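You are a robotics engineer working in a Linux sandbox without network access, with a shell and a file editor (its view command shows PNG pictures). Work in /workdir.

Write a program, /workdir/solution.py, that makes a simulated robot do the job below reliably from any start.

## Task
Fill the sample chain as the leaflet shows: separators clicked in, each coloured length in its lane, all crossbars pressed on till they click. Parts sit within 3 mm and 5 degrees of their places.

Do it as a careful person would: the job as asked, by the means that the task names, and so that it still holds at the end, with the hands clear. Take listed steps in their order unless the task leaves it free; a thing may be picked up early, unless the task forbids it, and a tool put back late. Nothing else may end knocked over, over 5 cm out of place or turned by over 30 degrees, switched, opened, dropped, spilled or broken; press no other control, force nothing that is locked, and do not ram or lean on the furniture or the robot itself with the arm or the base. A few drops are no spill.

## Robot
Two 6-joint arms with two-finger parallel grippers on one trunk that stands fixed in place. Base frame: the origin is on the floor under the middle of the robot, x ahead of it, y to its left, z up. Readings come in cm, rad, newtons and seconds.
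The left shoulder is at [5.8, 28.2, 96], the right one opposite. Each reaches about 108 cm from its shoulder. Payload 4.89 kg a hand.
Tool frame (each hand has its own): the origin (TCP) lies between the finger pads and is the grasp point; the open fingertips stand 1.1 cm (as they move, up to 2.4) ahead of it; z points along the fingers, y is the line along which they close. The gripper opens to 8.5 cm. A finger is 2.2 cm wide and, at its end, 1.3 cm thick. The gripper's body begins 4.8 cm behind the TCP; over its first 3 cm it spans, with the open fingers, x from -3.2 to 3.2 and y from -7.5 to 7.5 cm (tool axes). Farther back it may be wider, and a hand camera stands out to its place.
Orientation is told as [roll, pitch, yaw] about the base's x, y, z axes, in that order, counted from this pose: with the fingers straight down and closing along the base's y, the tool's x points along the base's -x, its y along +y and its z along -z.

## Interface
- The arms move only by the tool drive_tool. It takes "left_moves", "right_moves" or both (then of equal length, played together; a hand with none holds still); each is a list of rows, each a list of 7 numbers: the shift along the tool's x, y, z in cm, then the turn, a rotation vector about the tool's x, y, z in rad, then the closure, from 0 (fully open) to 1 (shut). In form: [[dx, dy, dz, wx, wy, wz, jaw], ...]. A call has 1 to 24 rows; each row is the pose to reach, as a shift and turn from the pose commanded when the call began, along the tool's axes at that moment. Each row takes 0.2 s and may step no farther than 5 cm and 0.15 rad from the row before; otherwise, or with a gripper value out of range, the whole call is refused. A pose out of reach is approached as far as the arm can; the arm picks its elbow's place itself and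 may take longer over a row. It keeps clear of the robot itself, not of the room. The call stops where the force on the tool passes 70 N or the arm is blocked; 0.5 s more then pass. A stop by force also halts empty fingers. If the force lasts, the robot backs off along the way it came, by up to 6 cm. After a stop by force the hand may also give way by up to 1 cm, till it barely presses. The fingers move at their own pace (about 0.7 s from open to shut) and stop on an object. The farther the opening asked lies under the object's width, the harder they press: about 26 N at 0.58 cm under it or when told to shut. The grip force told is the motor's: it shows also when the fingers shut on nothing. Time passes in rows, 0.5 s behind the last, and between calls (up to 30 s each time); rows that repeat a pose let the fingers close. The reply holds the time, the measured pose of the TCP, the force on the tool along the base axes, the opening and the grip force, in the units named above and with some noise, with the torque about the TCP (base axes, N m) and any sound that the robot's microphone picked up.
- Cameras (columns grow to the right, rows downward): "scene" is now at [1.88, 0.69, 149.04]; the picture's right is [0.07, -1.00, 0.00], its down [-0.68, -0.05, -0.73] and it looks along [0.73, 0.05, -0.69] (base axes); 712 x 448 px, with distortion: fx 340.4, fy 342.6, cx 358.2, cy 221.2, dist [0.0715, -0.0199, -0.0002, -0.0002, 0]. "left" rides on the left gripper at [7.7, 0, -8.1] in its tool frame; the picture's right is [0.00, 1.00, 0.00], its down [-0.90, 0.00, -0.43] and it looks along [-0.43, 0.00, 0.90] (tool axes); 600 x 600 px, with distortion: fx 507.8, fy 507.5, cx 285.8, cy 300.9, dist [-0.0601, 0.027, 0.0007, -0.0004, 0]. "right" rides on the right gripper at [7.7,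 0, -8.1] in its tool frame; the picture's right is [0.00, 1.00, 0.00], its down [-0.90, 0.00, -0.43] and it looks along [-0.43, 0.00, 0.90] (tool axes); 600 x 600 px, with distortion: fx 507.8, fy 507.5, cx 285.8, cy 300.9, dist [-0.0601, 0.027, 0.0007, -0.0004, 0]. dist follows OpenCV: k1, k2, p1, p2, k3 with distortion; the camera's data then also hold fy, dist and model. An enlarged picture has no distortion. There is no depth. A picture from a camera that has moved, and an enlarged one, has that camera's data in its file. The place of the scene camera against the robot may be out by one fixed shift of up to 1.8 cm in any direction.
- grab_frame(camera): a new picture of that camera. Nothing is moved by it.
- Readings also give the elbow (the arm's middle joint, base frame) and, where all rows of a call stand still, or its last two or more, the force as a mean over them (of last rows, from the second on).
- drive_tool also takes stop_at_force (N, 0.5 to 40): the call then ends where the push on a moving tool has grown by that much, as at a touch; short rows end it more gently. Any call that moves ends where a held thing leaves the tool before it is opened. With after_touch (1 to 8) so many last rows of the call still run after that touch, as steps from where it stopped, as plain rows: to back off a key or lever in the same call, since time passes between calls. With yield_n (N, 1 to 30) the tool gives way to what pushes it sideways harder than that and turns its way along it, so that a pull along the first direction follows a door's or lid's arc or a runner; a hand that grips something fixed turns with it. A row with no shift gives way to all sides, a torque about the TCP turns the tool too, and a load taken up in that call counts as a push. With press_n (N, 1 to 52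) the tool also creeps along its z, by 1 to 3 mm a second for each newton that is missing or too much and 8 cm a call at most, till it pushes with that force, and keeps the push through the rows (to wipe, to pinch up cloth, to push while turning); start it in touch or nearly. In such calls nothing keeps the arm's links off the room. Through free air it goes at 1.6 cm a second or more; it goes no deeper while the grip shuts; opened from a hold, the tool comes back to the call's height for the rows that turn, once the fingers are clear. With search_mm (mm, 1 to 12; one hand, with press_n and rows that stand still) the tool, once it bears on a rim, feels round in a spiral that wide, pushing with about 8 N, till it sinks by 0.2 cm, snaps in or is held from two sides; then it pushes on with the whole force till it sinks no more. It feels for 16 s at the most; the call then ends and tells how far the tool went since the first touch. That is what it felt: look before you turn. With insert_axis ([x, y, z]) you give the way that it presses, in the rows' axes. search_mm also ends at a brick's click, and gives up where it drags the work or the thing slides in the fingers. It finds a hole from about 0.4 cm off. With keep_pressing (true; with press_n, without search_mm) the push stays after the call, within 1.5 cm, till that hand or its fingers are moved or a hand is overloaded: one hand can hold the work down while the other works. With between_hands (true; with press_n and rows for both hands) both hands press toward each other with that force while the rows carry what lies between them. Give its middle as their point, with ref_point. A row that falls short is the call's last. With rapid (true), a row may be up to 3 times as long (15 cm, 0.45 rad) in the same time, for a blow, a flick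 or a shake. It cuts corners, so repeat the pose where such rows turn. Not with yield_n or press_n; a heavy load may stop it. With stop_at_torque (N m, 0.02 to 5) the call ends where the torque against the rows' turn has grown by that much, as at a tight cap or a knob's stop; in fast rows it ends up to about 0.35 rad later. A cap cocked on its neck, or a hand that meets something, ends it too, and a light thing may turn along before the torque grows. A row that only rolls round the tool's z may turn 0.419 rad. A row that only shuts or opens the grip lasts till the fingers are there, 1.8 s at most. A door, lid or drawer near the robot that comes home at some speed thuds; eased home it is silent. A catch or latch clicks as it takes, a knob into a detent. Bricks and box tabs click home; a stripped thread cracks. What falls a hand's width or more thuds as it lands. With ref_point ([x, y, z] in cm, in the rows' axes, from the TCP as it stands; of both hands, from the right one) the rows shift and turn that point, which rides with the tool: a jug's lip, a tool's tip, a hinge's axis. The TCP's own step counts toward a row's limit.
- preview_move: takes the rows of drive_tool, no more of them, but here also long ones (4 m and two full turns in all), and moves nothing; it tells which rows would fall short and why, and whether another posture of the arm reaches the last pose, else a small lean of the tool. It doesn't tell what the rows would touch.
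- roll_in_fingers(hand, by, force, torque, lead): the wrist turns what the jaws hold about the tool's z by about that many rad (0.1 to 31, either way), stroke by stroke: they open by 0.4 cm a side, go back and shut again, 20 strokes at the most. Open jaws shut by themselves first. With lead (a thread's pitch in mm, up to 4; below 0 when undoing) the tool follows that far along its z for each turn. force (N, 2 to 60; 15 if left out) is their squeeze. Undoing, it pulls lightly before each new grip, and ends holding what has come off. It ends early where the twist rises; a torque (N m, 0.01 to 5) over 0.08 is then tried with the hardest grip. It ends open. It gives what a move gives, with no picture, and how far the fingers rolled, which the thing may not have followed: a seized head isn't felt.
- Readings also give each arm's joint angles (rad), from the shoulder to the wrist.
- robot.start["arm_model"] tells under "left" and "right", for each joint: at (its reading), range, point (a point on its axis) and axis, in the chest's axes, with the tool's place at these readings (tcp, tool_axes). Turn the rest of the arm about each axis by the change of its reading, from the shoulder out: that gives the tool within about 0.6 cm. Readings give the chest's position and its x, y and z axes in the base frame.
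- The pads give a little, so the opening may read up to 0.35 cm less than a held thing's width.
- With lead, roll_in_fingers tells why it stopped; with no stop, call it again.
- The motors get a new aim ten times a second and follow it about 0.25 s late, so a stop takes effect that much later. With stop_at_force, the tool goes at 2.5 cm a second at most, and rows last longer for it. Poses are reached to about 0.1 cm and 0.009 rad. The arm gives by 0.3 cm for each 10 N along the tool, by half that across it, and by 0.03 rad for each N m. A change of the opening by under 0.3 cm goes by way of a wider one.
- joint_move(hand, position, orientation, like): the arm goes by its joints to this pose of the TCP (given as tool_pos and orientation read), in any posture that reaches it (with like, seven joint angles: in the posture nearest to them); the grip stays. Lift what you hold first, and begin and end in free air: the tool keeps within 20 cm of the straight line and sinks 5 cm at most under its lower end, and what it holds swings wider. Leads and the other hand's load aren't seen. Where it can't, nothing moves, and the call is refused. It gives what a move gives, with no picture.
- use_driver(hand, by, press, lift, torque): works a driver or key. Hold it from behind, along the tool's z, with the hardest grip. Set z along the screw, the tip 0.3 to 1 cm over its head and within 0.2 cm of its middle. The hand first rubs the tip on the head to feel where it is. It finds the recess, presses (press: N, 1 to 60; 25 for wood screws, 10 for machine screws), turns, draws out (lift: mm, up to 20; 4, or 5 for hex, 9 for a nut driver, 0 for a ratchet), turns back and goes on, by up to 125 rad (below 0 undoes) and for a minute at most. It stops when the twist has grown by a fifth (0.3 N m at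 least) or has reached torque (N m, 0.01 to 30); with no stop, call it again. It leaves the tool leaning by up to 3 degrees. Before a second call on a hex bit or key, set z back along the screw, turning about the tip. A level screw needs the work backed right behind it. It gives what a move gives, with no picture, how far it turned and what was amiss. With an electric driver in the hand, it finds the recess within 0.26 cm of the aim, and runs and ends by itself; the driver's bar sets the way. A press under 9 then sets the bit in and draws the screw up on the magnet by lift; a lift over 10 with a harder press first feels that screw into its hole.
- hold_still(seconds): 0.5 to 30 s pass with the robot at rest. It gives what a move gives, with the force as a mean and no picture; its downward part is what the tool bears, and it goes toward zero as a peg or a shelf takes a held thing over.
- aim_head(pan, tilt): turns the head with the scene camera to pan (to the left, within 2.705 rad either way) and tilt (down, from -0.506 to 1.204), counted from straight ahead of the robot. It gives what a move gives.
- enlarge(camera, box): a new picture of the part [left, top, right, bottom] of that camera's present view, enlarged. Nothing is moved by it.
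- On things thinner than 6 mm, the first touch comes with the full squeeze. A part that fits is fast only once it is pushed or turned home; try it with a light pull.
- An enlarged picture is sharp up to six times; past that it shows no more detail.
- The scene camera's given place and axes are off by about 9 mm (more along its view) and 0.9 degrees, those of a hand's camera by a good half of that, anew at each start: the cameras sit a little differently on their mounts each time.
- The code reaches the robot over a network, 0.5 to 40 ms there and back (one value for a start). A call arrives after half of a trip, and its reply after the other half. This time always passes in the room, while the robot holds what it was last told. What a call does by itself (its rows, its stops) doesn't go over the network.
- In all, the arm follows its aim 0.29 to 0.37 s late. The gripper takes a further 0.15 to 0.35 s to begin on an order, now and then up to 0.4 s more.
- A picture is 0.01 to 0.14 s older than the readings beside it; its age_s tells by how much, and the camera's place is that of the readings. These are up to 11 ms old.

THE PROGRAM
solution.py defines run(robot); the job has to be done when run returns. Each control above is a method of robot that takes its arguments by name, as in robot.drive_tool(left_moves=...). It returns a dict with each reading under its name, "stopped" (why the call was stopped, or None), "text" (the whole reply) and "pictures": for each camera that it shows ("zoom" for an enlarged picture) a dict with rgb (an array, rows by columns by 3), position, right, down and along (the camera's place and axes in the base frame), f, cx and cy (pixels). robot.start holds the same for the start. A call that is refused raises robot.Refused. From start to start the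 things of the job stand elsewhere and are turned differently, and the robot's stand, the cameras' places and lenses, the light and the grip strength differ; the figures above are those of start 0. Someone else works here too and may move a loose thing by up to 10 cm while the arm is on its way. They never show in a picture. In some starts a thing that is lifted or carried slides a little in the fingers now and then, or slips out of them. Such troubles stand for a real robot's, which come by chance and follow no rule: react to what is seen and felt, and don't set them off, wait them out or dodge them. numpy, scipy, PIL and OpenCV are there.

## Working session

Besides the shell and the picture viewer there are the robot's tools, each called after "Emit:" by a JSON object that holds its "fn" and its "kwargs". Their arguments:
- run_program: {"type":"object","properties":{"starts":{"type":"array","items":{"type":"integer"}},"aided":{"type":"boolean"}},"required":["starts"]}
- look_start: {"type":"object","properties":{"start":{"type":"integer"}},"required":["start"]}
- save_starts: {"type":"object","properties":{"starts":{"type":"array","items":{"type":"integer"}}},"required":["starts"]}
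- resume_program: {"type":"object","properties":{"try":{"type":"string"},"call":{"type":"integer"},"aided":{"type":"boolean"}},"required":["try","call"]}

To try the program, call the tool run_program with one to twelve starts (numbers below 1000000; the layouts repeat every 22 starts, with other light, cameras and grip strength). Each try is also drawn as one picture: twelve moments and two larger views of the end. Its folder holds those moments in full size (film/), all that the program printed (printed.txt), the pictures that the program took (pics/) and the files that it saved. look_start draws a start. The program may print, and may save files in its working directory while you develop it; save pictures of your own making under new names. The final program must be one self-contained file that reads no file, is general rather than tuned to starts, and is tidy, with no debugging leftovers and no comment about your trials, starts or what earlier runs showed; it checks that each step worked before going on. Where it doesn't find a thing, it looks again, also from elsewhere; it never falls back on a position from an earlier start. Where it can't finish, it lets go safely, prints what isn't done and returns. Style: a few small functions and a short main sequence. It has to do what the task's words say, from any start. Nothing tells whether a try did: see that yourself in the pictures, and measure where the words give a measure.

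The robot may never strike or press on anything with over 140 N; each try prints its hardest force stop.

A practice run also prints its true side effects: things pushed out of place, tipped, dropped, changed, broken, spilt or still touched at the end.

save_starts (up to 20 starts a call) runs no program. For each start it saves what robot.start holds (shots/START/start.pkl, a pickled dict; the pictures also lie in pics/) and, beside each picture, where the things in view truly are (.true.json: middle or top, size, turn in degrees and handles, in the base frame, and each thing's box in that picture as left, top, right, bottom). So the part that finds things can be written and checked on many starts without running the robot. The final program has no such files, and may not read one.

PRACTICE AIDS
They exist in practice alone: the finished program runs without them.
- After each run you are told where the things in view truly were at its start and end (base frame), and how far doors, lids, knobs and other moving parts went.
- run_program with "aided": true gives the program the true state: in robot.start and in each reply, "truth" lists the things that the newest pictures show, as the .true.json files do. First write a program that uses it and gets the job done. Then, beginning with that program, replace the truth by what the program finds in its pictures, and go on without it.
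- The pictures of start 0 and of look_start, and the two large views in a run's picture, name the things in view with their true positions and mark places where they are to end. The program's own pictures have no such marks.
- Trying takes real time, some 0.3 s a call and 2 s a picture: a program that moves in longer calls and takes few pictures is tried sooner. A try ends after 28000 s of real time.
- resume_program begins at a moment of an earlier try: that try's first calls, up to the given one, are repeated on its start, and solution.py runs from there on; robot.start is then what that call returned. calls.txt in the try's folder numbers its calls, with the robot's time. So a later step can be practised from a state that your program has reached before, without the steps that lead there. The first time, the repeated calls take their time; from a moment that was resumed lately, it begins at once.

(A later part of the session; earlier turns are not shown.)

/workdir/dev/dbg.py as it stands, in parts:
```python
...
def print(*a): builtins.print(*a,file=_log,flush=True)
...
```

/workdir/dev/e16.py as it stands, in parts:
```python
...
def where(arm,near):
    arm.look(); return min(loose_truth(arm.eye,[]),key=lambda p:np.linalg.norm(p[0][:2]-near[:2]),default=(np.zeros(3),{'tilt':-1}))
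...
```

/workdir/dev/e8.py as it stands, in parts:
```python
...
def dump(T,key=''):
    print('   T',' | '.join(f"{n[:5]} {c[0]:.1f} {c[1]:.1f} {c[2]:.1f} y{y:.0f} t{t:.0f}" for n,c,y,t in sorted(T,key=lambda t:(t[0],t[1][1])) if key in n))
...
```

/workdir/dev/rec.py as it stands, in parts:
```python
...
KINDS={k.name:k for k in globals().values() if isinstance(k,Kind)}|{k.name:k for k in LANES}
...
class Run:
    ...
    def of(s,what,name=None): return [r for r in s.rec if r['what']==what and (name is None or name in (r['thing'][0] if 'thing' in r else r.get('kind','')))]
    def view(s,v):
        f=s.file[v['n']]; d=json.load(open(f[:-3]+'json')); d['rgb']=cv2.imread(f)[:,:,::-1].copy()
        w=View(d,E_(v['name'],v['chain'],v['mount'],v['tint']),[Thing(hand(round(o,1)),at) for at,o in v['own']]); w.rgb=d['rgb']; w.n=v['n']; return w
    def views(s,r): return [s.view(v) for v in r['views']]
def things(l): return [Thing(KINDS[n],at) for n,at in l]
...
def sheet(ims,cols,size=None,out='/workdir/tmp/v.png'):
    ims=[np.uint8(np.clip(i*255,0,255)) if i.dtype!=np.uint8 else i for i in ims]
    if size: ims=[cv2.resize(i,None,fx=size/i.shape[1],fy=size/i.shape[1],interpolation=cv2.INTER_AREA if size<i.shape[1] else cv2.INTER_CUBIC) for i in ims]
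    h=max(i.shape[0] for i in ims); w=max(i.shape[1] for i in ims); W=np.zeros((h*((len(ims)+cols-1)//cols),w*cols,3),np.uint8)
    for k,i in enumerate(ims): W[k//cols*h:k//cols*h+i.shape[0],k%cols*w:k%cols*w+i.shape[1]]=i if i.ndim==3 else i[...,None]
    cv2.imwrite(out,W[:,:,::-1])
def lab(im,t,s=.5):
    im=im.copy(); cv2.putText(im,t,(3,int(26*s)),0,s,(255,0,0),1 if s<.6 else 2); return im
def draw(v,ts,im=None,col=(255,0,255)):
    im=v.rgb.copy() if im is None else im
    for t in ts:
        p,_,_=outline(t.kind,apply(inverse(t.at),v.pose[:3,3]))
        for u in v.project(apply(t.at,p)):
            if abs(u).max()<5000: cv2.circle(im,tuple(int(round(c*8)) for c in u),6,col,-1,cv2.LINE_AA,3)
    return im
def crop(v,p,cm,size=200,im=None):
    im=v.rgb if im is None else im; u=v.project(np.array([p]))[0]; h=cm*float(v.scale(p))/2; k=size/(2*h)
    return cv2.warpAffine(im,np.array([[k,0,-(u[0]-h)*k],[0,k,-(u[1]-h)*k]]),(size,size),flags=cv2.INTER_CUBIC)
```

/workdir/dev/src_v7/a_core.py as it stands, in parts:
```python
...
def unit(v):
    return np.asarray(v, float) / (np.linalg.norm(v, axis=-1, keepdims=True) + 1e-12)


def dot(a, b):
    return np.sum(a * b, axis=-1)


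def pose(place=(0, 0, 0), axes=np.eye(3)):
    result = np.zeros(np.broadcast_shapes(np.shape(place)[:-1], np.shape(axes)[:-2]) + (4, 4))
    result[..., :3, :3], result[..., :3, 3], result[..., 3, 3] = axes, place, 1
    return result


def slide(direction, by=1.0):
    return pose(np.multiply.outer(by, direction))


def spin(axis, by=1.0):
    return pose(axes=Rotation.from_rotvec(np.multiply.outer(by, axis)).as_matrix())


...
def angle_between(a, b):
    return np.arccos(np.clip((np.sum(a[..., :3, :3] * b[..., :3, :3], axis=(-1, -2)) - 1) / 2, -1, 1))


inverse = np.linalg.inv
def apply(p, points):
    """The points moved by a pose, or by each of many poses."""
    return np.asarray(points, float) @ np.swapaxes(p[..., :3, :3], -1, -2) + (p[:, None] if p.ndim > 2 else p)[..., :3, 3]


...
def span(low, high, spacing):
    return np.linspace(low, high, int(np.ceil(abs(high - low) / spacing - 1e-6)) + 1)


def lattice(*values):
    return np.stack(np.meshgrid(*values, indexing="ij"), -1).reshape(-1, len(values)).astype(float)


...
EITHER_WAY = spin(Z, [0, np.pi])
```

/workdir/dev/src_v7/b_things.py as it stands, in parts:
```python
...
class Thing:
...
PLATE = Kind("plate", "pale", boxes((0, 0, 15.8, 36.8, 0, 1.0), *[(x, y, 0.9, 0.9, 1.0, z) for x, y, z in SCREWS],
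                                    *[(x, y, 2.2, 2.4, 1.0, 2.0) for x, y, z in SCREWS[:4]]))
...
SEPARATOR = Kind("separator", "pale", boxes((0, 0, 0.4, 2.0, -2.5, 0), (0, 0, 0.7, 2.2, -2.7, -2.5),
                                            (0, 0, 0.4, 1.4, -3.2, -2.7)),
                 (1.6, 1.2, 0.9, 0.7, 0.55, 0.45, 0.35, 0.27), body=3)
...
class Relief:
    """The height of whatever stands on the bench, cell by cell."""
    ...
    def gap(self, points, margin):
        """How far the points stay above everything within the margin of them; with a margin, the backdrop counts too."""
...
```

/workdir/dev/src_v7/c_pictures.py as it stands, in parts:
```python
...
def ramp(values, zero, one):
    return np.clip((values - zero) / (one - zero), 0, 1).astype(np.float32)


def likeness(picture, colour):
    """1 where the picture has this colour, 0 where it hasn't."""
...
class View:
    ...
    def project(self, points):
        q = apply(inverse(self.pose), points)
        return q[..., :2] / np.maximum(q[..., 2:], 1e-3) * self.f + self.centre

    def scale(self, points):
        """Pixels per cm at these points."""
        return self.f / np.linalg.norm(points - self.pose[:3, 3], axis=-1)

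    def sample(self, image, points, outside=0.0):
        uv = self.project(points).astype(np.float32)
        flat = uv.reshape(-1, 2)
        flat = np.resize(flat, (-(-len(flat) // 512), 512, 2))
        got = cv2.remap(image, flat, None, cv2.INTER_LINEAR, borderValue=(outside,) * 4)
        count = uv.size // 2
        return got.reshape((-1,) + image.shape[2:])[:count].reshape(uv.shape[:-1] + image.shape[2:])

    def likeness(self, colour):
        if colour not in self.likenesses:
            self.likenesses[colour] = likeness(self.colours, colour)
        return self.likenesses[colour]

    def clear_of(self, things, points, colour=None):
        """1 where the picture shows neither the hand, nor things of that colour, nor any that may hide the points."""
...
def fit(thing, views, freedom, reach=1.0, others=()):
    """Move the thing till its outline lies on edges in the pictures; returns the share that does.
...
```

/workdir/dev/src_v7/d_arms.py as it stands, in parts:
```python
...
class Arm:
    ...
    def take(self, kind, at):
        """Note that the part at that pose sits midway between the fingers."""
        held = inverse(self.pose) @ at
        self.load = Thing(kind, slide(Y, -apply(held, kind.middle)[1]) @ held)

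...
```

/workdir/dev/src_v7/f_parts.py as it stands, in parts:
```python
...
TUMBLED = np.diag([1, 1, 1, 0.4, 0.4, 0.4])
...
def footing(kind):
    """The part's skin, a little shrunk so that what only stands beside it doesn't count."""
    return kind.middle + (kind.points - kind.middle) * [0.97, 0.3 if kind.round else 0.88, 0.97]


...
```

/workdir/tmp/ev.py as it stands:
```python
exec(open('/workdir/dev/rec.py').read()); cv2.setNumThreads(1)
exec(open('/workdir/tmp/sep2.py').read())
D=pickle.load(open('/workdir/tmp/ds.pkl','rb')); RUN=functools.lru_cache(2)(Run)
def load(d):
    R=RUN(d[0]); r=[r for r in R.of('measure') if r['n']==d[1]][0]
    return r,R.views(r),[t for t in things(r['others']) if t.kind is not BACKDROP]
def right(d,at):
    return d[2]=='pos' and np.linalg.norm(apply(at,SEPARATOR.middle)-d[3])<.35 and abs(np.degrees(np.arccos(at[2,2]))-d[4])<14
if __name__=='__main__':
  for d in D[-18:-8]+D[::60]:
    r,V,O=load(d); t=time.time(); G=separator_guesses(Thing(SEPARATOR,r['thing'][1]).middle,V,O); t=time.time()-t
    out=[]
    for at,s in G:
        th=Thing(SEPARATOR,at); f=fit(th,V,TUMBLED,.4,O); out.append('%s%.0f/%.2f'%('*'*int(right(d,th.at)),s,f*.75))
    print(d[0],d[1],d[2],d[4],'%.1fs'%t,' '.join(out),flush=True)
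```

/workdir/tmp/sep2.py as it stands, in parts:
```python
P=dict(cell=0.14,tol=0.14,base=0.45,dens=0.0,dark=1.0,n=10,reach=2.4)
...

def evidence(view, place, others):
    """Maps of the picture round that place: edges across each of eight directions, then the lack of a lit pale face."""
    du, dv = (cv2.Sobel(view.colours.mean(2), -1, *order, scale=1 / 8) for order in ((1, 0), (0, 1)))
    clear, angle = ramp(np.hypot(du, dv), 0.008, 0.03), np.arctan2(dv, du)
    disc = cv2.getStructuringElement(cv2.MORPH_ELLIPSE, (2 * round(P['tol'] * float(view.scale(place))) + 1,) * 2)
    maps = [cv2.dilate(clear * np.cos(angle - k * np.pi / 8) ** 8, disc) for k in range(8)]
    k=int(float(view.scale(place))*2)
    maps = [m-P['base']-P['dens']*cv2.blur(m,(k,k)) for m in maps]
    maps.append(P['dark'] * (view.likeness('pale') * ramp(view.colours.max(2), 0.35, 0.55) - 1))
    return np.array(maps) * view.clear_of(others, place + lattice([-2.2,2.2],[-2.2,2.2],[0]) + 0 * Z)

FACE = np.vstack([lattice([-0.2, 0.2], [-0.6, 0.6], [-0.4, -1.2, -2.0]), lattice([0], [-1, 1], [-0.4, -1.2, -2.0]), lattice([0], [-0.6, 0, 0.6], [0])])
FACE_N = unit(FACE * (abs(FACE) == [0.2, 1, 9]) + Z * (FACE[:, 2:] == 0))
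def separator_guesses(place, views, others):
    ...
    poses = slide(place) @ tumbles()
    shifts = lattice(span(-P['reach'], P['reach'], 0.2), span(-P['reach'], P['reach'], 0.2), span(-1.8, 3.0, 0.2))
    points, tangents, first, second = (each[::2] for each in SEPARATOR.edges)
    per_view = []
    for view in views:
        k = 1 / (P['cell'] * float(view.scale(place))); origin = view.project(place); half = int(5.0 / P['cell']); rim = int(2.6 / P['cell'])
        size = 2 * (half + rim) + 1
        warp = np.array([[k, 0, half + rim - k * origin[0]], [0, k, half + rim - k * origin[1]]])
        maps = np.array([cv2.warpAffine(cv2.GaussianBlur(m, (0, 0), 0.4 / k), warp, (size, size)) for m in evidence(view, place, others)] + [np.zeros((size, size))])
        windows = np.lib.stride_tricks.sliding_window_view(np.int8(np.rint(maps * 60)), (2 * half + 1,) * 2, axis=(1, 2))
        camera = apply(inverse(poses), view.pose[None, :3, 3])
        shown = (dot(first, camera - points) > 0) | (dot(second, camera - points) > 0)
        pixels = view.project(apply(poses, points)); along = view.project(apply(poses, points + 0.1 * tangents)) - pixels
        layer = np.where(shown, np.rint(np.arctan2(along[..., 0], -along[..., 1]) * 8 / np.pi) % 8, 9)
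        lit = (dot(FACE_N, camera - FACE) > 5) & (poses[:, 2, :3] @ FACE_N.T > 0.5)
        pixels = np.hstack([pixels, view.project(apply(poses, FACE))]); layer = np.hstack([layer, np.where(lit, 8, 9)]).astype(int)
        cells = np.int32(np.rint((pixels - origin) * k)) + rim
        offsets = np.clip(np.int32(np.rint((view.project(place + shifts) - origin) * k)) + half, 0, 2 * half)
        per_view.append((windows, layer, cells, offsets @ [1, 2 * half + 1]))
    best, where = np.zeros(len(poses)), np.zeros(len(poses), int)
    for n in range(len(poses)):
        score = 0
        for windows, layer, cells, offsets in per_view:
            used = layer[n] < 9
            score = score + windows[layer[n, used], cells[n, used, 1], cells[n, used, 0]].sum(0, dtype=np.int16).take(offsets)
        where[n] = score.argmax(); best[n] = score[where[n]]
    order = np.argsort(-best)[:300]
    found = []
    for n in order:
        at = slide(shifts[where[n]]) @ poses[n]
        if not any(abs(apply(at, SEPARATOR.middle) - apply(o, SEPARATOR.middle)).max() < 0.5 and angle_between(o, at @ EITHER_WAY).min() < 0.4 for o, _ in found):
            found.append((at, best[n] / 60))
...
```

```bash
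cd /workdir; python3 - <<'EOF'
s=open('tmp/sep2.py').read()
s=s.replace("""    maps.append(P['dark'] * (view.likeness('pale') * ramp(view.colours.max(2), 0.35, 0.55) - 1))
""","""    rough = roughness(view, place)
    maps += [-np.maximum(rough, 1 - view.likeness('pale')), -np.maximum(rough, 1 - view.likeness('pale') * ramp(view.colours.max(2), 0.35, 0.55))]
""")
s=s.replace("""def evidence(""","""def roughness(view, place, cm=0.1):
    r = round(cm * float(view.scale(place)))
    smooth = np.float32(cv2.medianBlur(np.uint8(view.grey), 2 * r + 1))
    return ramp(cv2.morphologyEx(smooth, cv2.MORPH_GRADIENT, np.ones((2 * r + 1,) * 2, np.uint8)) / (smooth + 30), 0.08, 0.25)

def evidence(""")
s=s.replace("lattice([-0.2, 0.2], [-0.6, 0.6], [-0.4, -1.2, -2.0])","lattice([-0.2, 0.2], span(-0.7, 0.7, 0.35), span(-2.1, -0.3, 0.36))")
s=s.replace("""        lit = (dot(FACE_N, camera - FACE) > 5) & (poses[:, 2, :3] @ FACE_N.T > 0.5)
""","""        lit = np.where(dot(FACE_N, unit(camera - FACE)) > 0.35, 8 + (poses[:, 2, :3] @ FACE_N.T > 0.5), 10)
""").replace("np.where(lit, 8, 9)","lit").replace("% 8, 9)","% 8, 10)").replace("layer[n] < 9","layer[n] < 10").replace(" + [np.zeros((size, size))]","")
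open('tmp/sep2.py','w').write(s)
EOF
cat >> tmp/ev.py <<'EOF'
EOF
cat > tmp/ev2.py <<'EOF'
__name__='x'; exec(open('/workdir/tmp/ev.py').read())
d=D[int(sys.argv[1])]; r,V,O=load(d); p=Thing(SEPARATOR,r['thing'][1]).middle*[1,1,0]+2*Z; ims=[]
for v in V:
    E=evidence(v,p,O)
    ims+=[crop(v,p,9,250),crop(v,p,9,250,np.float32(E[:8].max(0)+.45)),crop(v,p,9,250,np.float32(-E[8])),crop(v,p,9,250,np.float32(-E[9]))]
sheet(ims,4)
EOF
python3 tmp/ev2.py -18; OMP_NUM_THREADS=1 python3 tmp/ev.py
```

```text
023_start57 285 pos 60 6.2s *102/0.46 102/0.39 98/0.52 98/0.38 94/0.38 *93/0.57 93/0.41 90/0.53 90/0.37 90/0.44
023_start57 314 pos 60 5.8s 104/0.38 *103/0.47 100/0.37 97/0.54 94/0.36 *93/0.42 92/0.36 91/0.50 89/0.35 89/0.42
023_start61 241 pos 15 6.7s *104/0.55 *100/0.38 *90/0.41 90/0.44 87/0.36 *86/0.45 82/0.36 79/0.40 76/0.35 75/0.39
023_start61 384 pos 15 5.6s *103/0.55 *95/0.37 *89/0.38 86/0.40 83/0.32 83/0.33 *82/0.45 82/0.37 79/0.40 78/0.35
023_start57 301 neg None 5.7s 94/0.40 93/0.39 86/0.41 83/0.31 83/0.36 82/0.36 82/0.44 79/0.41 79/0.30 78/0.56
023_start57 338 neg None 6.3s 96/0.48 92/0.56 88/0.48 87/0.45 87/0.49 83/0.49 83/0.47 80/0.38 78/0.43 77/0.41
023_start57 346 neg None 5.6s 81/0.43 78/0.37 74/0.48 73/0.41 73/0.39 72/0.55 70/0.29 67/0.36 67/0.24 67/0.30
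023_start57 382 neg None 5.3s 80/0.43 76/0.35 74/0.44 73/0.57 72/0.37 72/0.56 70/0.29 68/0.38 66/0.46 65/0.28
023_start57 389 neg None 6.0s 47/0.00 47/0.36 45/0.28 45/0.41 42/0.38 41/0.40 41/0.49 41/0.41 41/0.34 40/0.50
023_start57 464 neg None 5.6s 51/0.49 49/0.33 48/0.32 45/0.34 44/0.00 44/0.43 43/0.37 43/0.52 42/0.28 42/0.26
018_start1 163 pos 67 6.6s *117/0.59 *114/0.59 90/0.42 *89/0.59 *81/0.59 *80/0.58 *80/0.58 *79/0.50 78/0.48 *77/0.59
018_start19 238 pos 0 5.8s *132/0.55 127/0.50 *123/0.49 123/0.51 119/0.47 116/0.49 114/0.48 112/0.39 110/0.43 109/0.51
019_start29 474 neg None 5.7s 83/0.38 82/0.33 75/0.08 75/0.38 73/0.10 71/0.33 70/0.38 65/0.33 62/0.37 61/0.32
019_start38 425 neg None 6.5s 60/0.00 58/0.00 56/0.00 56/0.00 55/0.00 53/0.00 47/0.00 45/0.00 45/0.00 45/0.00
020_start16 198 pos 94 5.5s *134/0.66 *134/0.65 *131/0.64 *121/0.66 *110/0.62 106/0.38 106/0.32 105/0.46 105/0.44 *101/0.65
021_start7 205 pos 0 5.9s *120/0.59 *118/0.58 117/0.50 115/0.52 *102/0.45 100/0.46 92/0.43 91/0.43 89/0.46 85/0.39
021_start14 248 neg None 6.4s 77/0.29 75/0.33 64/0.30 62/0.22 59/0.32 57/0.32 57/0.38 57/0.30 57/0.34 57/0.32
023_start57 471 neg None 6.3s 50/0.53 50/0.36 47/0.49 47/0.30 45/0.40 45/0.33 44/0.31 42/0.33 42/0.38 42/0.42
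```

View /workdir/tmp/v.png

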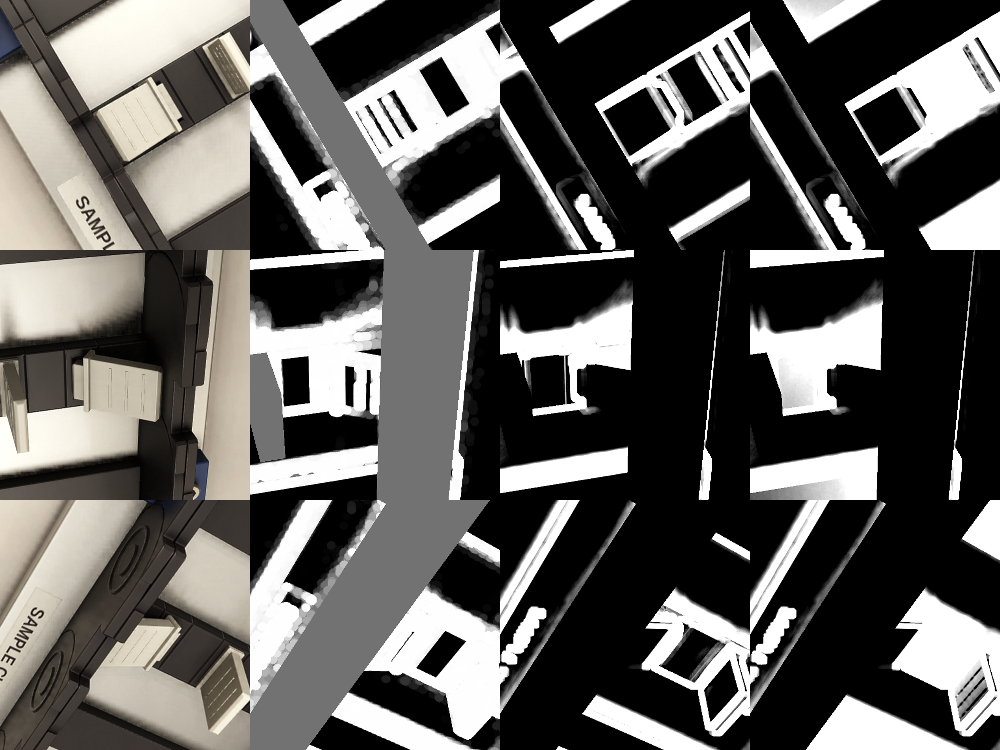

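```bash
cd /workdir; python3 - <<'EOF'
s=open('tmp/sep2.py').read()
a=s.index("def roughness"); b=s.index("FACE = ")
s=s[:a]+'''def evidence(view, place):
    """Maps of the picture: edges across each of eight directions, then what speaks against a shaded and a lit face."""
    r = max(1, round(0.06 * float(view.scale(place))))
    plain = np.float32(cv2.medianBlur(np.uint8(view.grey), 2 * r + 1))
    plain /= np.percentile(view.grey, 80)
    (du, dv), wide = ([cv2.Sobel(cv2.GaussianBlur(plain, (0, 0), blur), -1, *order, scale=1 / 8) for order in ((1, 0), (0, 1))] for blur in (0.6, 2 * r))
    sharp = np.hypot(du, dv) - np.hypot(*wide)
    clear, angle = ramp(sharp, P['lo'], P['hi']), np.arctan2(dv, du)
    disc = cv2.getStructuringElement(cv2.MORPH_ELLIPSE, (2 * round(P['tol'] * float(view.scale(place))) + 1,) * 2)
    maps = [cv2.dilate(clear * np.cos(angle - k * np.pi / 8) ** 12, disc) - P['base'] for k in range(8)]
    rough = cv2.dilate(ramp(sharp, 0.01, 0.04), np.ones((2 * r + 1,) * 2, np.uint8))
    return np.array(maps + [-np.maximum(rough, 1 - view.likeness('pale') * ramp(view.colours.max(2), least, least + 0.2)) for least in (0.05, 0.35)])

'''+s[b:]
s=s.replace("P=dict(","P=dict(lo=.003,hi=.015,").replace("for m in evidence(view, place, others)","for m in evidence(view, place) * view.clear_of(others, [place + unit((view.pose[:3, 3] - place) * [1, 1, 0]) * 0.5])")
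open('tmp/sep2.py','w').write(s)
EOF
sed -i 's/evidence(v,p,O)/evidence(v,p)*v.clear_of(O,[p])/' tmp/ev2.py; python3 tmp/ev2.py -18; cp tmp/v.png tmp/v1.png;  python3 tmp/ev2.py -15; python3 -c "
import cv2,numpy as np
cv2.imwrite('/workdir/tmp/v.png',cv2.resize(np.hstack([cv2.imread('/workdir/tmp/v1.png'),cv2.imread('/workdir/tmp/v.png')]),None,fx=.8,fy=.8,interpolation=cv2.INTER_AREA))"; OMP_NUM_THREADS=1 python3 tmp/ev.py
```

```text
023_start57 285 pos 60 5.4s *92/0.56 79/0.53 78/0.34 77/0.34 75/0.52 74/0.38 72/0.38 70/0.44 68/0.45 66/0.39
023_start57 314 pos 60 6.2s *90/0.56 81/0.52 77/0.39 75/0.38 75/0.53 75/0.38 67/0.50 67/0.30 66/0.37 66/0.39
023_start61 241 pos 15 6.1s *92/0.55 68/0.36 63/0.36 63/0.39 62/0.36 59/0.45 57/0.40 55/0.42 54/0.40 53/0.38
023_start61 384 pos 15 6.3s *90/0.55 67/0.40 64/0.38 62/0.45 61/0.00 60/0.35 59/0.44 58/0.36 58/0.40 58/0.40
023_start57 301 neg None 5.7s 102/0.54 94/0.49 83/0.42 78/0.39 77/0.56 76/0.41 75/0.45 74/0.40 73/0.38 63/0.43
023_start57 338 neg None 4.9s 92/0.51 87/0.50 76/0.41 74/0.24 63/0.39 63/0.40 62/0.35 60/0.36 59/0.46 56/0.14
023_start57 346 neg None 6.6s 97/0.42 91/0.52 77/0.48 71/0.43 71/0.43 67/0.00 59/0.43 59/0.41 58/0.45 56/0.49
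023_start57 382 neg None 5.6s 96/0.43 87/0.48 73/0.52 68/0.05 68/0.43 68/0.39 61/0.00 60/0.42 58/0.50 58/0.34
023_start57 389 neg None 6.5s 86/0.30 75/0.46 68/0.49 64/0.60 60/0.52 60/0.19 56/0.42 53/0.53 51/0.40 51/0.48
023_start57 464 neg None 5.7s 96/0.53 84/0.51 78/0.33 73/0.38 63/0.39 61/0.32 57/0.37 57/0.34 54/0.47 54/0.36
018_start1 163 pos 67 5.7s *110/0.59 *104/0.59 *75/0.59 *74/0.58 74/0.42 *72/0.58 *67/0.50 64/0.36 63/0.38 62/0.50
018_start19 238 pos 0 5.1s *118/0.55 107/0.51 102/0.51 *96/0.49 91/0.49 85/0.51 84/0.50 83/0.43 79/0.44 77/0.39
019_start29 474 neg None 6.2s 73/0.28 72/0.38 69/0.33 66/0.25 65/0.54 62/0.44 62/0.00 61/0.37 61/0.50 59/0.54
019_start38 425 neg None 4.7s 49/0.00 48/0.00 45/0.00 44/0.00 40/0.00 36/0.00 36/0.00 36/0.00 30/0.00 30/0.00
020_start16 198 pos 94 5.0s *120/0.66 *115/0.64 *104/0.65 *103/0.66 *100/0.62 86/0.39 85/0.37 81/0.32 81/0.38 80/0.44
021_start7 205 pos 0 6.2s *94/0.58 91/0.52 *89/0.59 76/0.52 64/0.43 52/0.38 52/0.43 51/0.38 48/0.46 *45/0.48
021_start14 248 neg None 6.2s 66/0.33 62/0.29 46/0.32 43/0.38 42/0.30 41/0.25 41/0.28 39/0.30 39/0.32 37/0.32
023_start57 471 neg None 6.4s 79/0.53 78/0.00 69/0.48 61/0.58 61/0.55 60/0.01 56/0.46 55/0.44 55/0.41 53/0.44
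```

View /workdir/tmp/v.png

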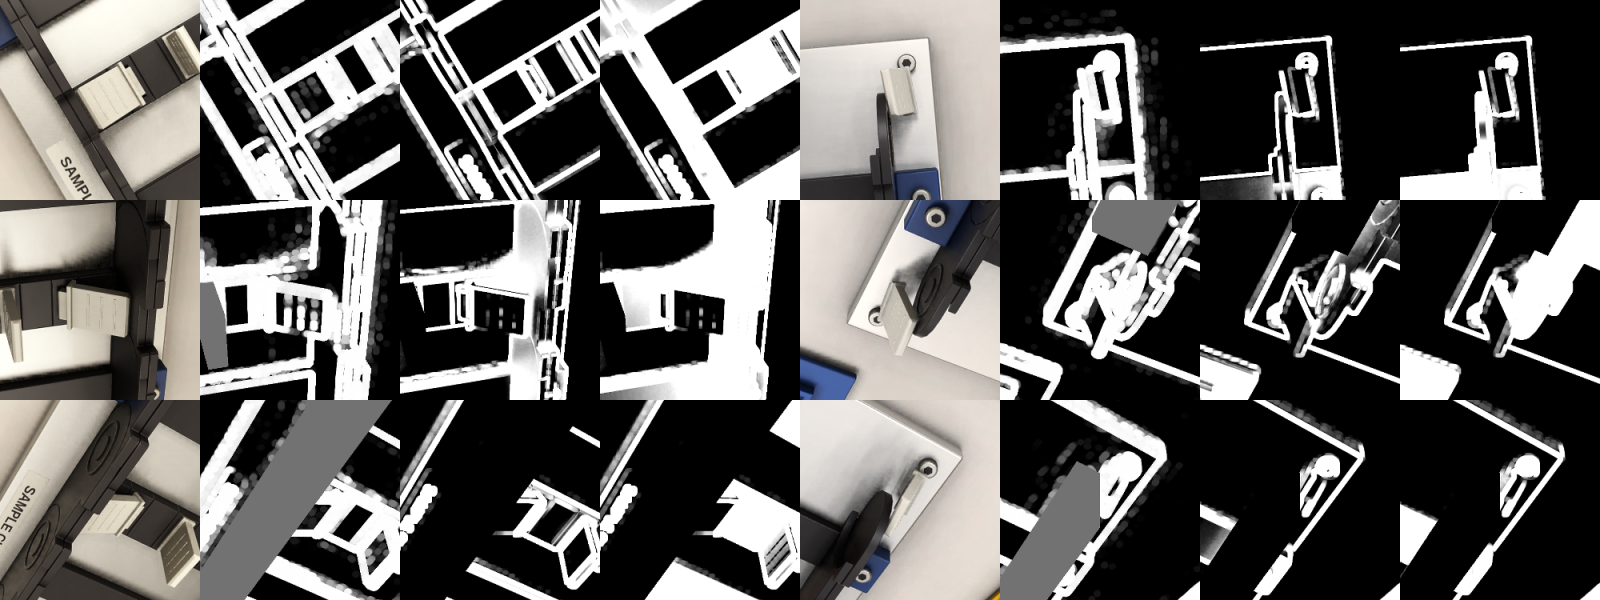

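```bash
cd /workdir; cat > tmp/sep2.py <<'EOF'
PLATE.colour='metal'
@functools.cache
def tumbles():
    """Every way up of a separator, in steps of some 13 degrees, with its middle at the origin."""
    heading, tilt = np.transpose([(heading, tilt) for tilt in np.arange(15) * np.pi / 14
                                  for heading in span(0, 2 * np.pi, 0.23 / (np.sin(tilt) + 0.01))[1:]])
    turns = (spin(Z, heading) @ spin(Y, tilt))[:, None] @ spin(Z, np.arange(12) * np.pi / 12)
    return turns.reshape(-1, 4, 4) @ slide(-SEPARATOR.middle)


def evidence(view, place, others, slack):
    """What speaks, pixel by pixel, for an edge across each of eight directions, a shaded face and a lit face."""
    scale = float(view.scale(place))
    size = 2 * max(1, round(0.06 * scale)) + 1
    plain = np.float32(cv2.medianBlur(np.uint8(view.grey), size) / np.percentile(view.grey, 80))
    fine, coarse = ([cv2.Sobel(cv2.GaussianBlur(plain, (0, 0), blur), -1, *order, scale=1 / 8)
                     for order in ((1, 0), (0, 1))] for blur in (0.6, size - 1))
    sharp, angle = np.hypot(*fine) - np.hypot(*coarse), np.arctan2(*fine[::-1])
    disc = cv2.getStructuringElement(cv2.MORPH_ELLIPSE, (2 * round(slack * scale) + 1,) * 2)
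    edges = [cv2.dilate(ramp(sharp, 0.003, 0.015) * np.cos(angle - k * np.pi / 8) ** 12, disc) - 0.45 for k in range(8)]
    smooth = cv2.erode(ramp(sharp, 0.04, 0.01), np.ones((size, size), np.uint8)) * view.likeness("pale")
    faces = [smooth * ramp(view.colours.max(2), least, least + 0.2) - 1 for least in (0.05, 0.35)]
    return np.array(edges + faces) * view.clear_of(others, [place + 0.5 * unit((view.pose[:3, 3] - place) * [1, 1, 0])], "pale")


BLADE = np.vstack([lattice([-0.2, 0.2], span(-0.7, 0.7, 0.35), span(-2.1, -0.3, 0.36)),
                   lattice([0], [-1, 1], span(-2.1, -0.3, 0.36)), lattice([0], span(-0.7, 0.7, 0.35), [0])])
BLADE_NORMALS = unit(np.sign(BLADE + Z * 1.25) * (abs(BLADE + Z * 1.25) == [0.2, 1.0, 1.25]))


def marks(poses, view):
    """For a separator in each pose: pixels on its edges and faces, and the layer of evidence for each (-1: hidden)."""
    points, tangents, first, second = SEPARATOR.edges[:, ::2]
    camera, pixels = apply(inverse(poses), view.pose[None, :3, 3]), view.project(apply(poses, points))
    du, dv = np.moveaxis(view.project(apply(poses, points + 0.1 * tangents)) - pixels, -1, 0)
    shown = (dot(first, camera - points) > 0) | (dot(second, camera - points) > 0)
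    edges = np.where(shown, np.rint(np.arctan2(du, -dv) * 8 / np.pi) % 8, -1)
    faces = np.where(dot(BLADE_NORMALS, unit(camera - BLADE)) > 0.35, 8 + (poses[:, 2, :3] @ BLADE_NORMALS.T > 0.5), -1)
    return np.hstack([pixels, view.project(apply(poses, BLADE))]), np.hstack([edges, faces]).astype(int)


def votes(poses, shifts, view, others):
    """Yield for each pose how well the picture agrees with a separator in it, after each of the shifts."""
    place, reach, rim = apply(poses[0], SEPARATOR.middle), 36, 20
    origin, zoom = view.project(place), 7 / float(view.scale(place))
    warp = np.c_[zoom * np.eye(2), reach + rim - zoom * origin]
    layers = [cv2.warpAffine(cv2.GaussianBlur(layer, (0, 0), 0.4 / zoom), warp, (2 * (reach + rim) + 1,) * 2)
              for layer in evidence(view, place, others, 0.14)]
    windows = np.lib.stride_tricks.sliding_window_view(np.int8(np.multiply(layers, 60)), (2 * reach + 1,) * 2, (1, 2))
    offsets = np.int32(np.clip(np.rint(zoom * (view.project(place + shifts) - origin)), -reach, reach) + reach) @ [1, 2 * reach + 1]
    for batch in np.array_split(poses, 10):
        for pixels, layer in zip(*marks(batch, view)):
            u, v = np.int32(np.rint(zoom * (pixels[layer >= 0] - origin)) + rim).T
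            yield windows[layer[layer >= 0], v, u].sum(0, dtype=np.int16).take(offsets)


def separator_guesses(place, views, others):
    """The poses over that place of the bench in which a separator agrees best with the pictures."""
    poses = slide(place * [1, 1, 0] + 2 * Z) @ tumbles()
    shifts = lattice(span(-2.6, 2.6, 0.2), span(-2.6, 2.6, 0.2), span(-1.8, 3.0, 0.2))
    totals = map(sum, zip(*(votes(poses, shifts, view, others) for view in views)))
    found = sorted(((total.max(), slide(shifts[total.argmax()]) @ at) for total, at in zip(totals, poses)), key=lambda pair: -pair[0])
    guesses = []
    for score, at in found[:200]:
        if not any(np.linalg.norm(at[:3, 3] - other[:3, 3]) < 0.7 and angle_between(other, at @ EITHER_WAY).min() < 0.4 for other, _ in guesses):
            guesses.append((at, score / 60))
    return guesses[:8]
EOF
cat > tmp/ev3.py <<'EOF'
__name__='x'; exec(open('/workdir/tmp/ev.py').read())
rng=np.random.default_rng(0)
S=[d for k,d in enumerate(D) if d[0][:3]=='023' or (d[2]=='pos' and (not 80<d[4]<110 and (d[4]>3 or k%2) or k%4==0)) or (d[2]=='neg' and k%2)]
print(len(S),flush=True); OUT=[]
for d in S[int(sys.argv[1])::2]:
    r,V,O=load(d); G=separator_guesses(Thing(SEPARATOR,r['thing'][1]).middle,V,O); RL=Relief(O); C=[]
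    for at,s in G:
        th=Thing(SEPARATOR,at); f=fit(th,V,TUMBLED,.4,O); vals=[]
        for v in V:
            E=evidence(v,th.middle,O,.05); px,la=(a[0] for a in marks(th.at[None],v)); u,w=np.clip(np.int32(np.rint(px[la>=0])),0,599).T; vals.append((la[la>=0],E[la[la>=0],w,u],v.sample(v.clear_of(O,[th.middle+0.5*unit((v.pose[:3,3]-th.middle)*[1,1,0])],'pale'),apply(th.at,np.vstack([SEPARATOR.edges[0,::2],BLADE])[la>=0]))))
        C.append(dict(coarse=s,fit=f,at=th.at,vals=vals,gaps=RL.gap(apply(th.at,footing(SEPARATOR))[:,None],0)))
    OUT.append((d,r['result'],C))
pickle.dump(OUT,open('/workdir/tmp/ev3_%s.pkl'%sys.argv[1],'wb'))
EOF
export OMP_NUM_THREADS=1; time (python3 tmp/ev3.py 0 & python3 tmp/ev3.py 1; wait)
```

```text
184
184
Still running in the background as job /tmp/bash_jobs.1000/dfcff1cccbf2 (pid 5550).
```

```bash
cd /workdir; cat /tmp/bash_jobs.1000/dfcff1cccbf2/stdout /tmp/bash_jobs.1000/dfcff1cccbf2/stderr; cat /tmp/bash_jobs.1000/dfcff1cccbf2/rc; ps aux | grep ev3 | head; ls -la tmp/ev3_*
```

```text
184
184
agent     5867  0.0  0.0   4320  2640 ?        S    01:02   0:00 grep ev3cat: /tmp/bash_jobs.1000/dfcff1cccbf2/rc: No such file or directory
ls: cannot access 'tmp/ev3_*': No such file or directory
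```

```bash
cd /workdir; awk '/#699 /{f=1} f' runs/023_start63/log.txt | cut -c1-230 | head -24; grep -h "pick fit" runs/02[23]_*/log.txt | awk '{k=$4; for(i=1;i<=NF;i++) if($i=="sup") s=$(i+1); if(s<0.5) print}' | cut -c1-120; cat > tmp/s4.py <<'EOF'
exec(open('/workdir/dev/rec.py').read())
R=Run(sys.argv[1]); ims=[]
for r in R.of('pick'):
    if r['result'][0]<.35:
        v=R.views(r)[0]; t=Thing(KINDS[r['thing'][0]],r['thing'][1]); m=v.clear_of(things(r['others']),t.points*[1,1,0]+Z*t.points[:,2].max())
        ims.append(lab(draw(v,[t],np.uint8(v.rgb*(0.6+0.4*m[...,None]))),'%d %.2f'%(r['n'],r['result'][0])))
sheet(ims,2)
EOF
python3 tmp/s4.py 023_start63
```

```text
#699 t1772 real 2272 cpu 556 rss 271 ADVANCE crossbar [  0.  -11.2   5. ] seated 14
  #701 pick fit crossbar sup 0.11 step [-0.   -0.02 -0.   -0.    0.   -0.  ]
Trying again: the crossbar has been moved.
 #701 let_go
#708 find crossbar x1
  candidate 0.21 (-10.10 -20.70 1.30 | yaw 101 xz 0.00 yz 0.00 zz 1.00)
 #715 measure r crossbar sup 0.86 (-9.88 -20.67 -0.01 | yaw 101 xz 0.00 yz -0.00 zz -1.00) moved 1.33 3.2s
  candidate 0.00 (-1.40 1.50 1.30 | yaw 92 xz 0.00 yz 0.00 zz 1.00)
  candidate 0.00 (-3.50 3.00 1.30 | yaw 115 xz 0.00 yz 0.00 zz 1.00)
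  candidate 0.00 (2.50 1.20 1.30 | yaw 32 xz 0.00 yz 0.00 zz 1.00)
#715 t1799 real 2295 cpu 561 rss 271 ADVANCE crossbar [  0.  -11.2   5. ] seated 14
  #717 pick fit crossbar sup 0.28 step [ 0.05  0.02 -0.   -0.    0.    0.  ]
 #717 PICK right crossbar cost 8.49 open 3.4 toolz [-0.11  0.55 -0.83] held [1.83 0.   4.53] -> (-2.00 0.00 14.00 | yaw 0 xz 1.00 yz 0.00 zz 0.00) bite 0.50 from (-9.88 -20.67 -0.01 | yaw 101 xz 0.00 yz -0.00 zz -1.00) tooly [ 0.9
   #723 t1816 r {'stop_at_force': 1.5} at [ -9.01 -24.74   2.67] load None F [-0.3 -1.1  0.3] w 3.48 None stopped in row 2 (right hand): the force on the tool changed by as much as was asked; the commanded pose now l
   #724 grip w 2.01 f 26 tool [ -9.02 -24.74   2.76] held [ 1.85 -0.05  4.64]
 #725 hand_over
   #737 grip w 1.98 f 27 tool [-2.06  1.69 15.48] held [-0.62 -0.05  2.16]
  #743 gauge fit crossbar sup 0.62 step [ 0.04  0.07 -0.04 -0.    0.03 -0.  ]
   #749 t1865 l {'press_n': 20, 'search_mm': 4} at [ -1.6  -11.08   6.65] load [ -0.23 -11.09   4.87] F [ 0.2 -0.1  0.6] w 1.98 snap stopped in row 4 (left hand): it sank and bears again, or is held from two sides; the commanded p
 #751 let_go
The chain is filled.
END #758 real 2354 cpu 563 rss 271
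  #439 pick fit crossbar sup 0.35 step [ 0.08 -0.06  0.   -0.   -0.   -0.  ]
  #391 pick fit separator sup 0.33 step [-0.01 -0.01  0.06 -0.   -0.   -0.  ]
  #473 pick fit separator sup 0.14 step [-0.   -0.06  0.03 -0.    0.   -0.  ]
  #659 pick fit separator sup 0.09 step [-0.01  0.01  0.07  0.    0.    0.  ]
  #796 pick fit separator sup 0.00 step [-0.01 -0.    0.11  0.01 -0.    0.  ]
  #701 pick fit crossbar sup 0.11 step [-0.   -0.02 -0.   -0.    0.   -0.  ]
  #717 pick fit crossbar sup 0.28 step [ 0.05  0.02 -0.   -0.    0.    0.  ]
```

View /workdir/tmp/v.png

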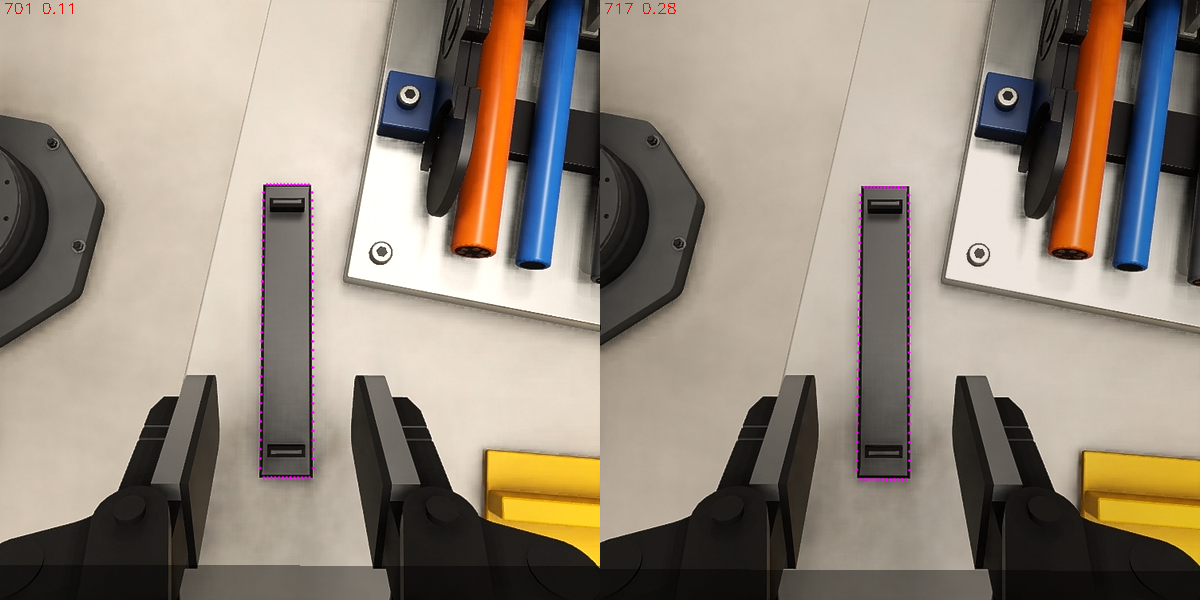

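```bash
cd /workdir; cat > tmp/an3.py <<'EOF'
__name__='x'; exec(open('/workdir/tmp/ev.py').read())
OUT=sum((pickle.load(open('/workdir/tmp/ev3_%d.pkl'%k,'rb')) for k in (0,1)),[])
def feats(c):
    la,e,m=(np.concatenate(x) for x in zip(*c['vals'])); E=(la<8)&(m>.5); F=(la>=8)&(m>.5); g=c['gaps']
    return dict(coarse=c['coarse'],fit=c['fit']*.75,edge=(e[E]+.45).sum()/max(E.sum(),60),face=-e[F].sum()/max(F.sum(),20),total=e.sum(),n=E.sum(),pen=(g<-.3).mean(),gap=g.min())
if __name__=='__main__' or 1:
    pos=[o for o in OUT if o[0][2]=='pos']; neg=[o for o in OUT if o[0][2]=='neg']
    print(len(pos),len(neg),'old right',sum(right(d,r[1]) and r[0]>.45 for d,r,C in pos),'any right',sum(any(right(d,c['at']) for c in C) for d,r,C in pos))
    keys={'coarse':lambda f:f['coarse'],'fit':lambda f:f['fit'],'edge':lambda f:f['edge'],'total':lambda f:f['total'],'edge-face':lambda f:f['edge']-.5*f['face'],
      'total+fit':lambda f:f['total']+150*f['fit'], 'totalpen':lambda f:f['total']*(f['pen']<.3 and f['gap']<.45)}
    for k,fn in keys.items():
        B=[(d,max(C,key=lambda c:fn(feats(c)))) for d,r,C in OUT]
        good=[fn(feats(c)) for d,c in B if right(d,c['at'])]; bad=[fn(feats(c)) for d,c in B if not right(d,c['at']) and d[2]=='pos']; ng=[fn(feats(c)) for d,c in B if d[2]=='neg']
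        print(k,len(good),'good',np.percentile(good,[0,3,10,50]),'bad',np.sort(bad)[::-1],'neg',np.sort(ng)[::-1][:10])
    for d,r,C in OUT:
        c=max(C,key=lambda c:keys['totalpen'](feats(c))); f=feats(c)
        if (d[2]=='pos' and (not right(d,c['at']) or f['total']<45)) or (d[2]=='neg' and keys['totalpen'](f)>35):
            print(d[0],d[1],d[2],d[3],d[4],'R' if right(d,c['at']) else '-',apply(c['at'],SEPARATOR.middle),'%.0f'%np.degrees(np.arccos(c['at'][2,2])),' '.join('%s %.2f'%kv for kv in f.items()))
EOF
python3 tmp/an3.py
```

```text
130 54 old right 119 any right 129
coarse 112 good [54.53 69.56 79.05 98.67] bad [113.53 111.72 109.97 101.22  98.28  97.88  94.62  86.32  83.25  82.2   82.    80.88  78.33  74.73  73.27  70.03  69.68  68.92] neg [71.68 68.72 67.   66.43 64.28 62.5  61.27 61.13 60.05 56.5 ]
fit 128 good [0.51 0.53 0.56 0.61] bad [0.73 0.51] neg [0.58 0.56 0.55 0.54 0.53 0.53 0.5  0.46 0.45 0.45]
edge 128 good [0.59 0.64 0.67 0.76] bad [0.91 0.82] neg [0.64 0.64 0.63 0.59 0.58 0.56 0.56 0.55 0.55 0.53]
total 128 good [29.4  36.54 49.22 77.43] bad [120.13  94.07] neg [19.93 19.68 15.24 14.7  13.8  12.57 11.83 10.73  6.89  3.9 ]
edge-face 128 good [0.5  0.55 0.58 0.73] bad [0.87 0.74] neg [0.64 0.64 0.63 0.54 0.53 0.53 0.51 0.51 0.46 0.46]
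total+fit 128 good [111.39 119.42 132.9  169.3 ] bad [229.15 182.75] neg [87.42 86.27 84.08 83.34 83.07 81.56 81.4  79.29 76.03 75.89]
totalpen 128 good [29.4  36.54 49.22 77.43] bad [94.07 87.24] neg [19.93 13.8  12.22 11.83 10.56 10.38  6.89  2.52  2.2   1.38]
019_start26 489 pos [-3.53 -1.06  1.8 ] 90 - [-1.07 -2.77  1.42] 92 coarse 87.40 fit 0.59 edge 0.82 face 0.12 total 94.07 n 284.00 pen 0.00 gap 0.06
019_start30 736 pos [-0.85  5.6   2.7 ] 93 R [-0.95  5.54  2.72] 90 coarse 62.42 fit 0.52 edge 0.64 face 0.23 total 41.94 n 241.00 pen 0.00 gap 0.15
020_start8 466 pos [ 2.86 -7.92  1.3 ] 94 R [ 2.77 -7.99  1.42] 94 coarse 81.20 fit 0.67 edge 0.62 face 0.04 total 29.40 n 198.00 pen 0.00 gap 0.11
021_start7 183 pos [4.56 9.19 2.7 ] 4 R [4.49 9.24 2.62] 3 coarse 53.95 fit 0.56 edge 0.70 face 0.07 total 35.75 n 147.00 pen 0.00 gap 0.01
021_start13 442 pos [ 3.07 21.89  1.6 ] 0 R [ 3.17 21.95  1.69] 0 coarse 63.00 fit 0.53 edge 0.65 face 0.26 total 40.27 n 236.00 pen 0.00 gap 0.13
023_start61 241 pos [ 6.4 16.   2.6] 15 R [ 6.41 15.95  2.64] 16 coarse 80.05 fit 0.54 edge 0.64 face 0.12 total 41.32 n 251.00 pen 0.00 gap 0.09
018_start7 343 pos [-3.11 21.95  1.6 ] 0 R [-3.11 21.99  1.66] 1 coarse 76.77 fit 0.51 edge 0.62 face 0.22 total 34.44 n 236.00 pen 0.00 gap 0.10
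019_start25 342 pos [-2.52 -8.83  2.4 ] 107 R [-2.6  -8.88  2.51] 105 coarse 67.83 fit 0.52 edge 0.59 face 0.05 total 36.73 n 276.00 pen 0.00 gap 0.25
021_start7 579 pos [-3.12 22.04  1.6 ] 0 R [-3.14 22.1   1.68] 0 coarse 57.98 fit 0.54 edge 0.66 face 0.21 total 43.98 n 236.00 pen 0.00 gap 0.12
021_start8 566 pos [-2.56 21.86  0.3 ] 94 - [-3.17 22.07  0.83] 88 coarse 81.20 fit 0.64 edge 0.80 face 0.10 total 87.24 n 278.00 pen 0.00 gap 0.04
021_start15 430 pos [-2.88 25.98  1.6 ] 0 R [-2.86 26.    1.63] 1 coarse 57.08 fit 0.57 edge 0.68 face 0.36 total 44.75 n 236.00 pen 0.00 gap 0.07
023_start61 384 pos [ 6.4 16.   2.6] 15 R [ 6.41 15.97  2.66] 16 coarse 78.98 fit 0.55 edge 0.62 face 0.13 total 34.13 n 249.00 pen 0.00 gap 0.11
```

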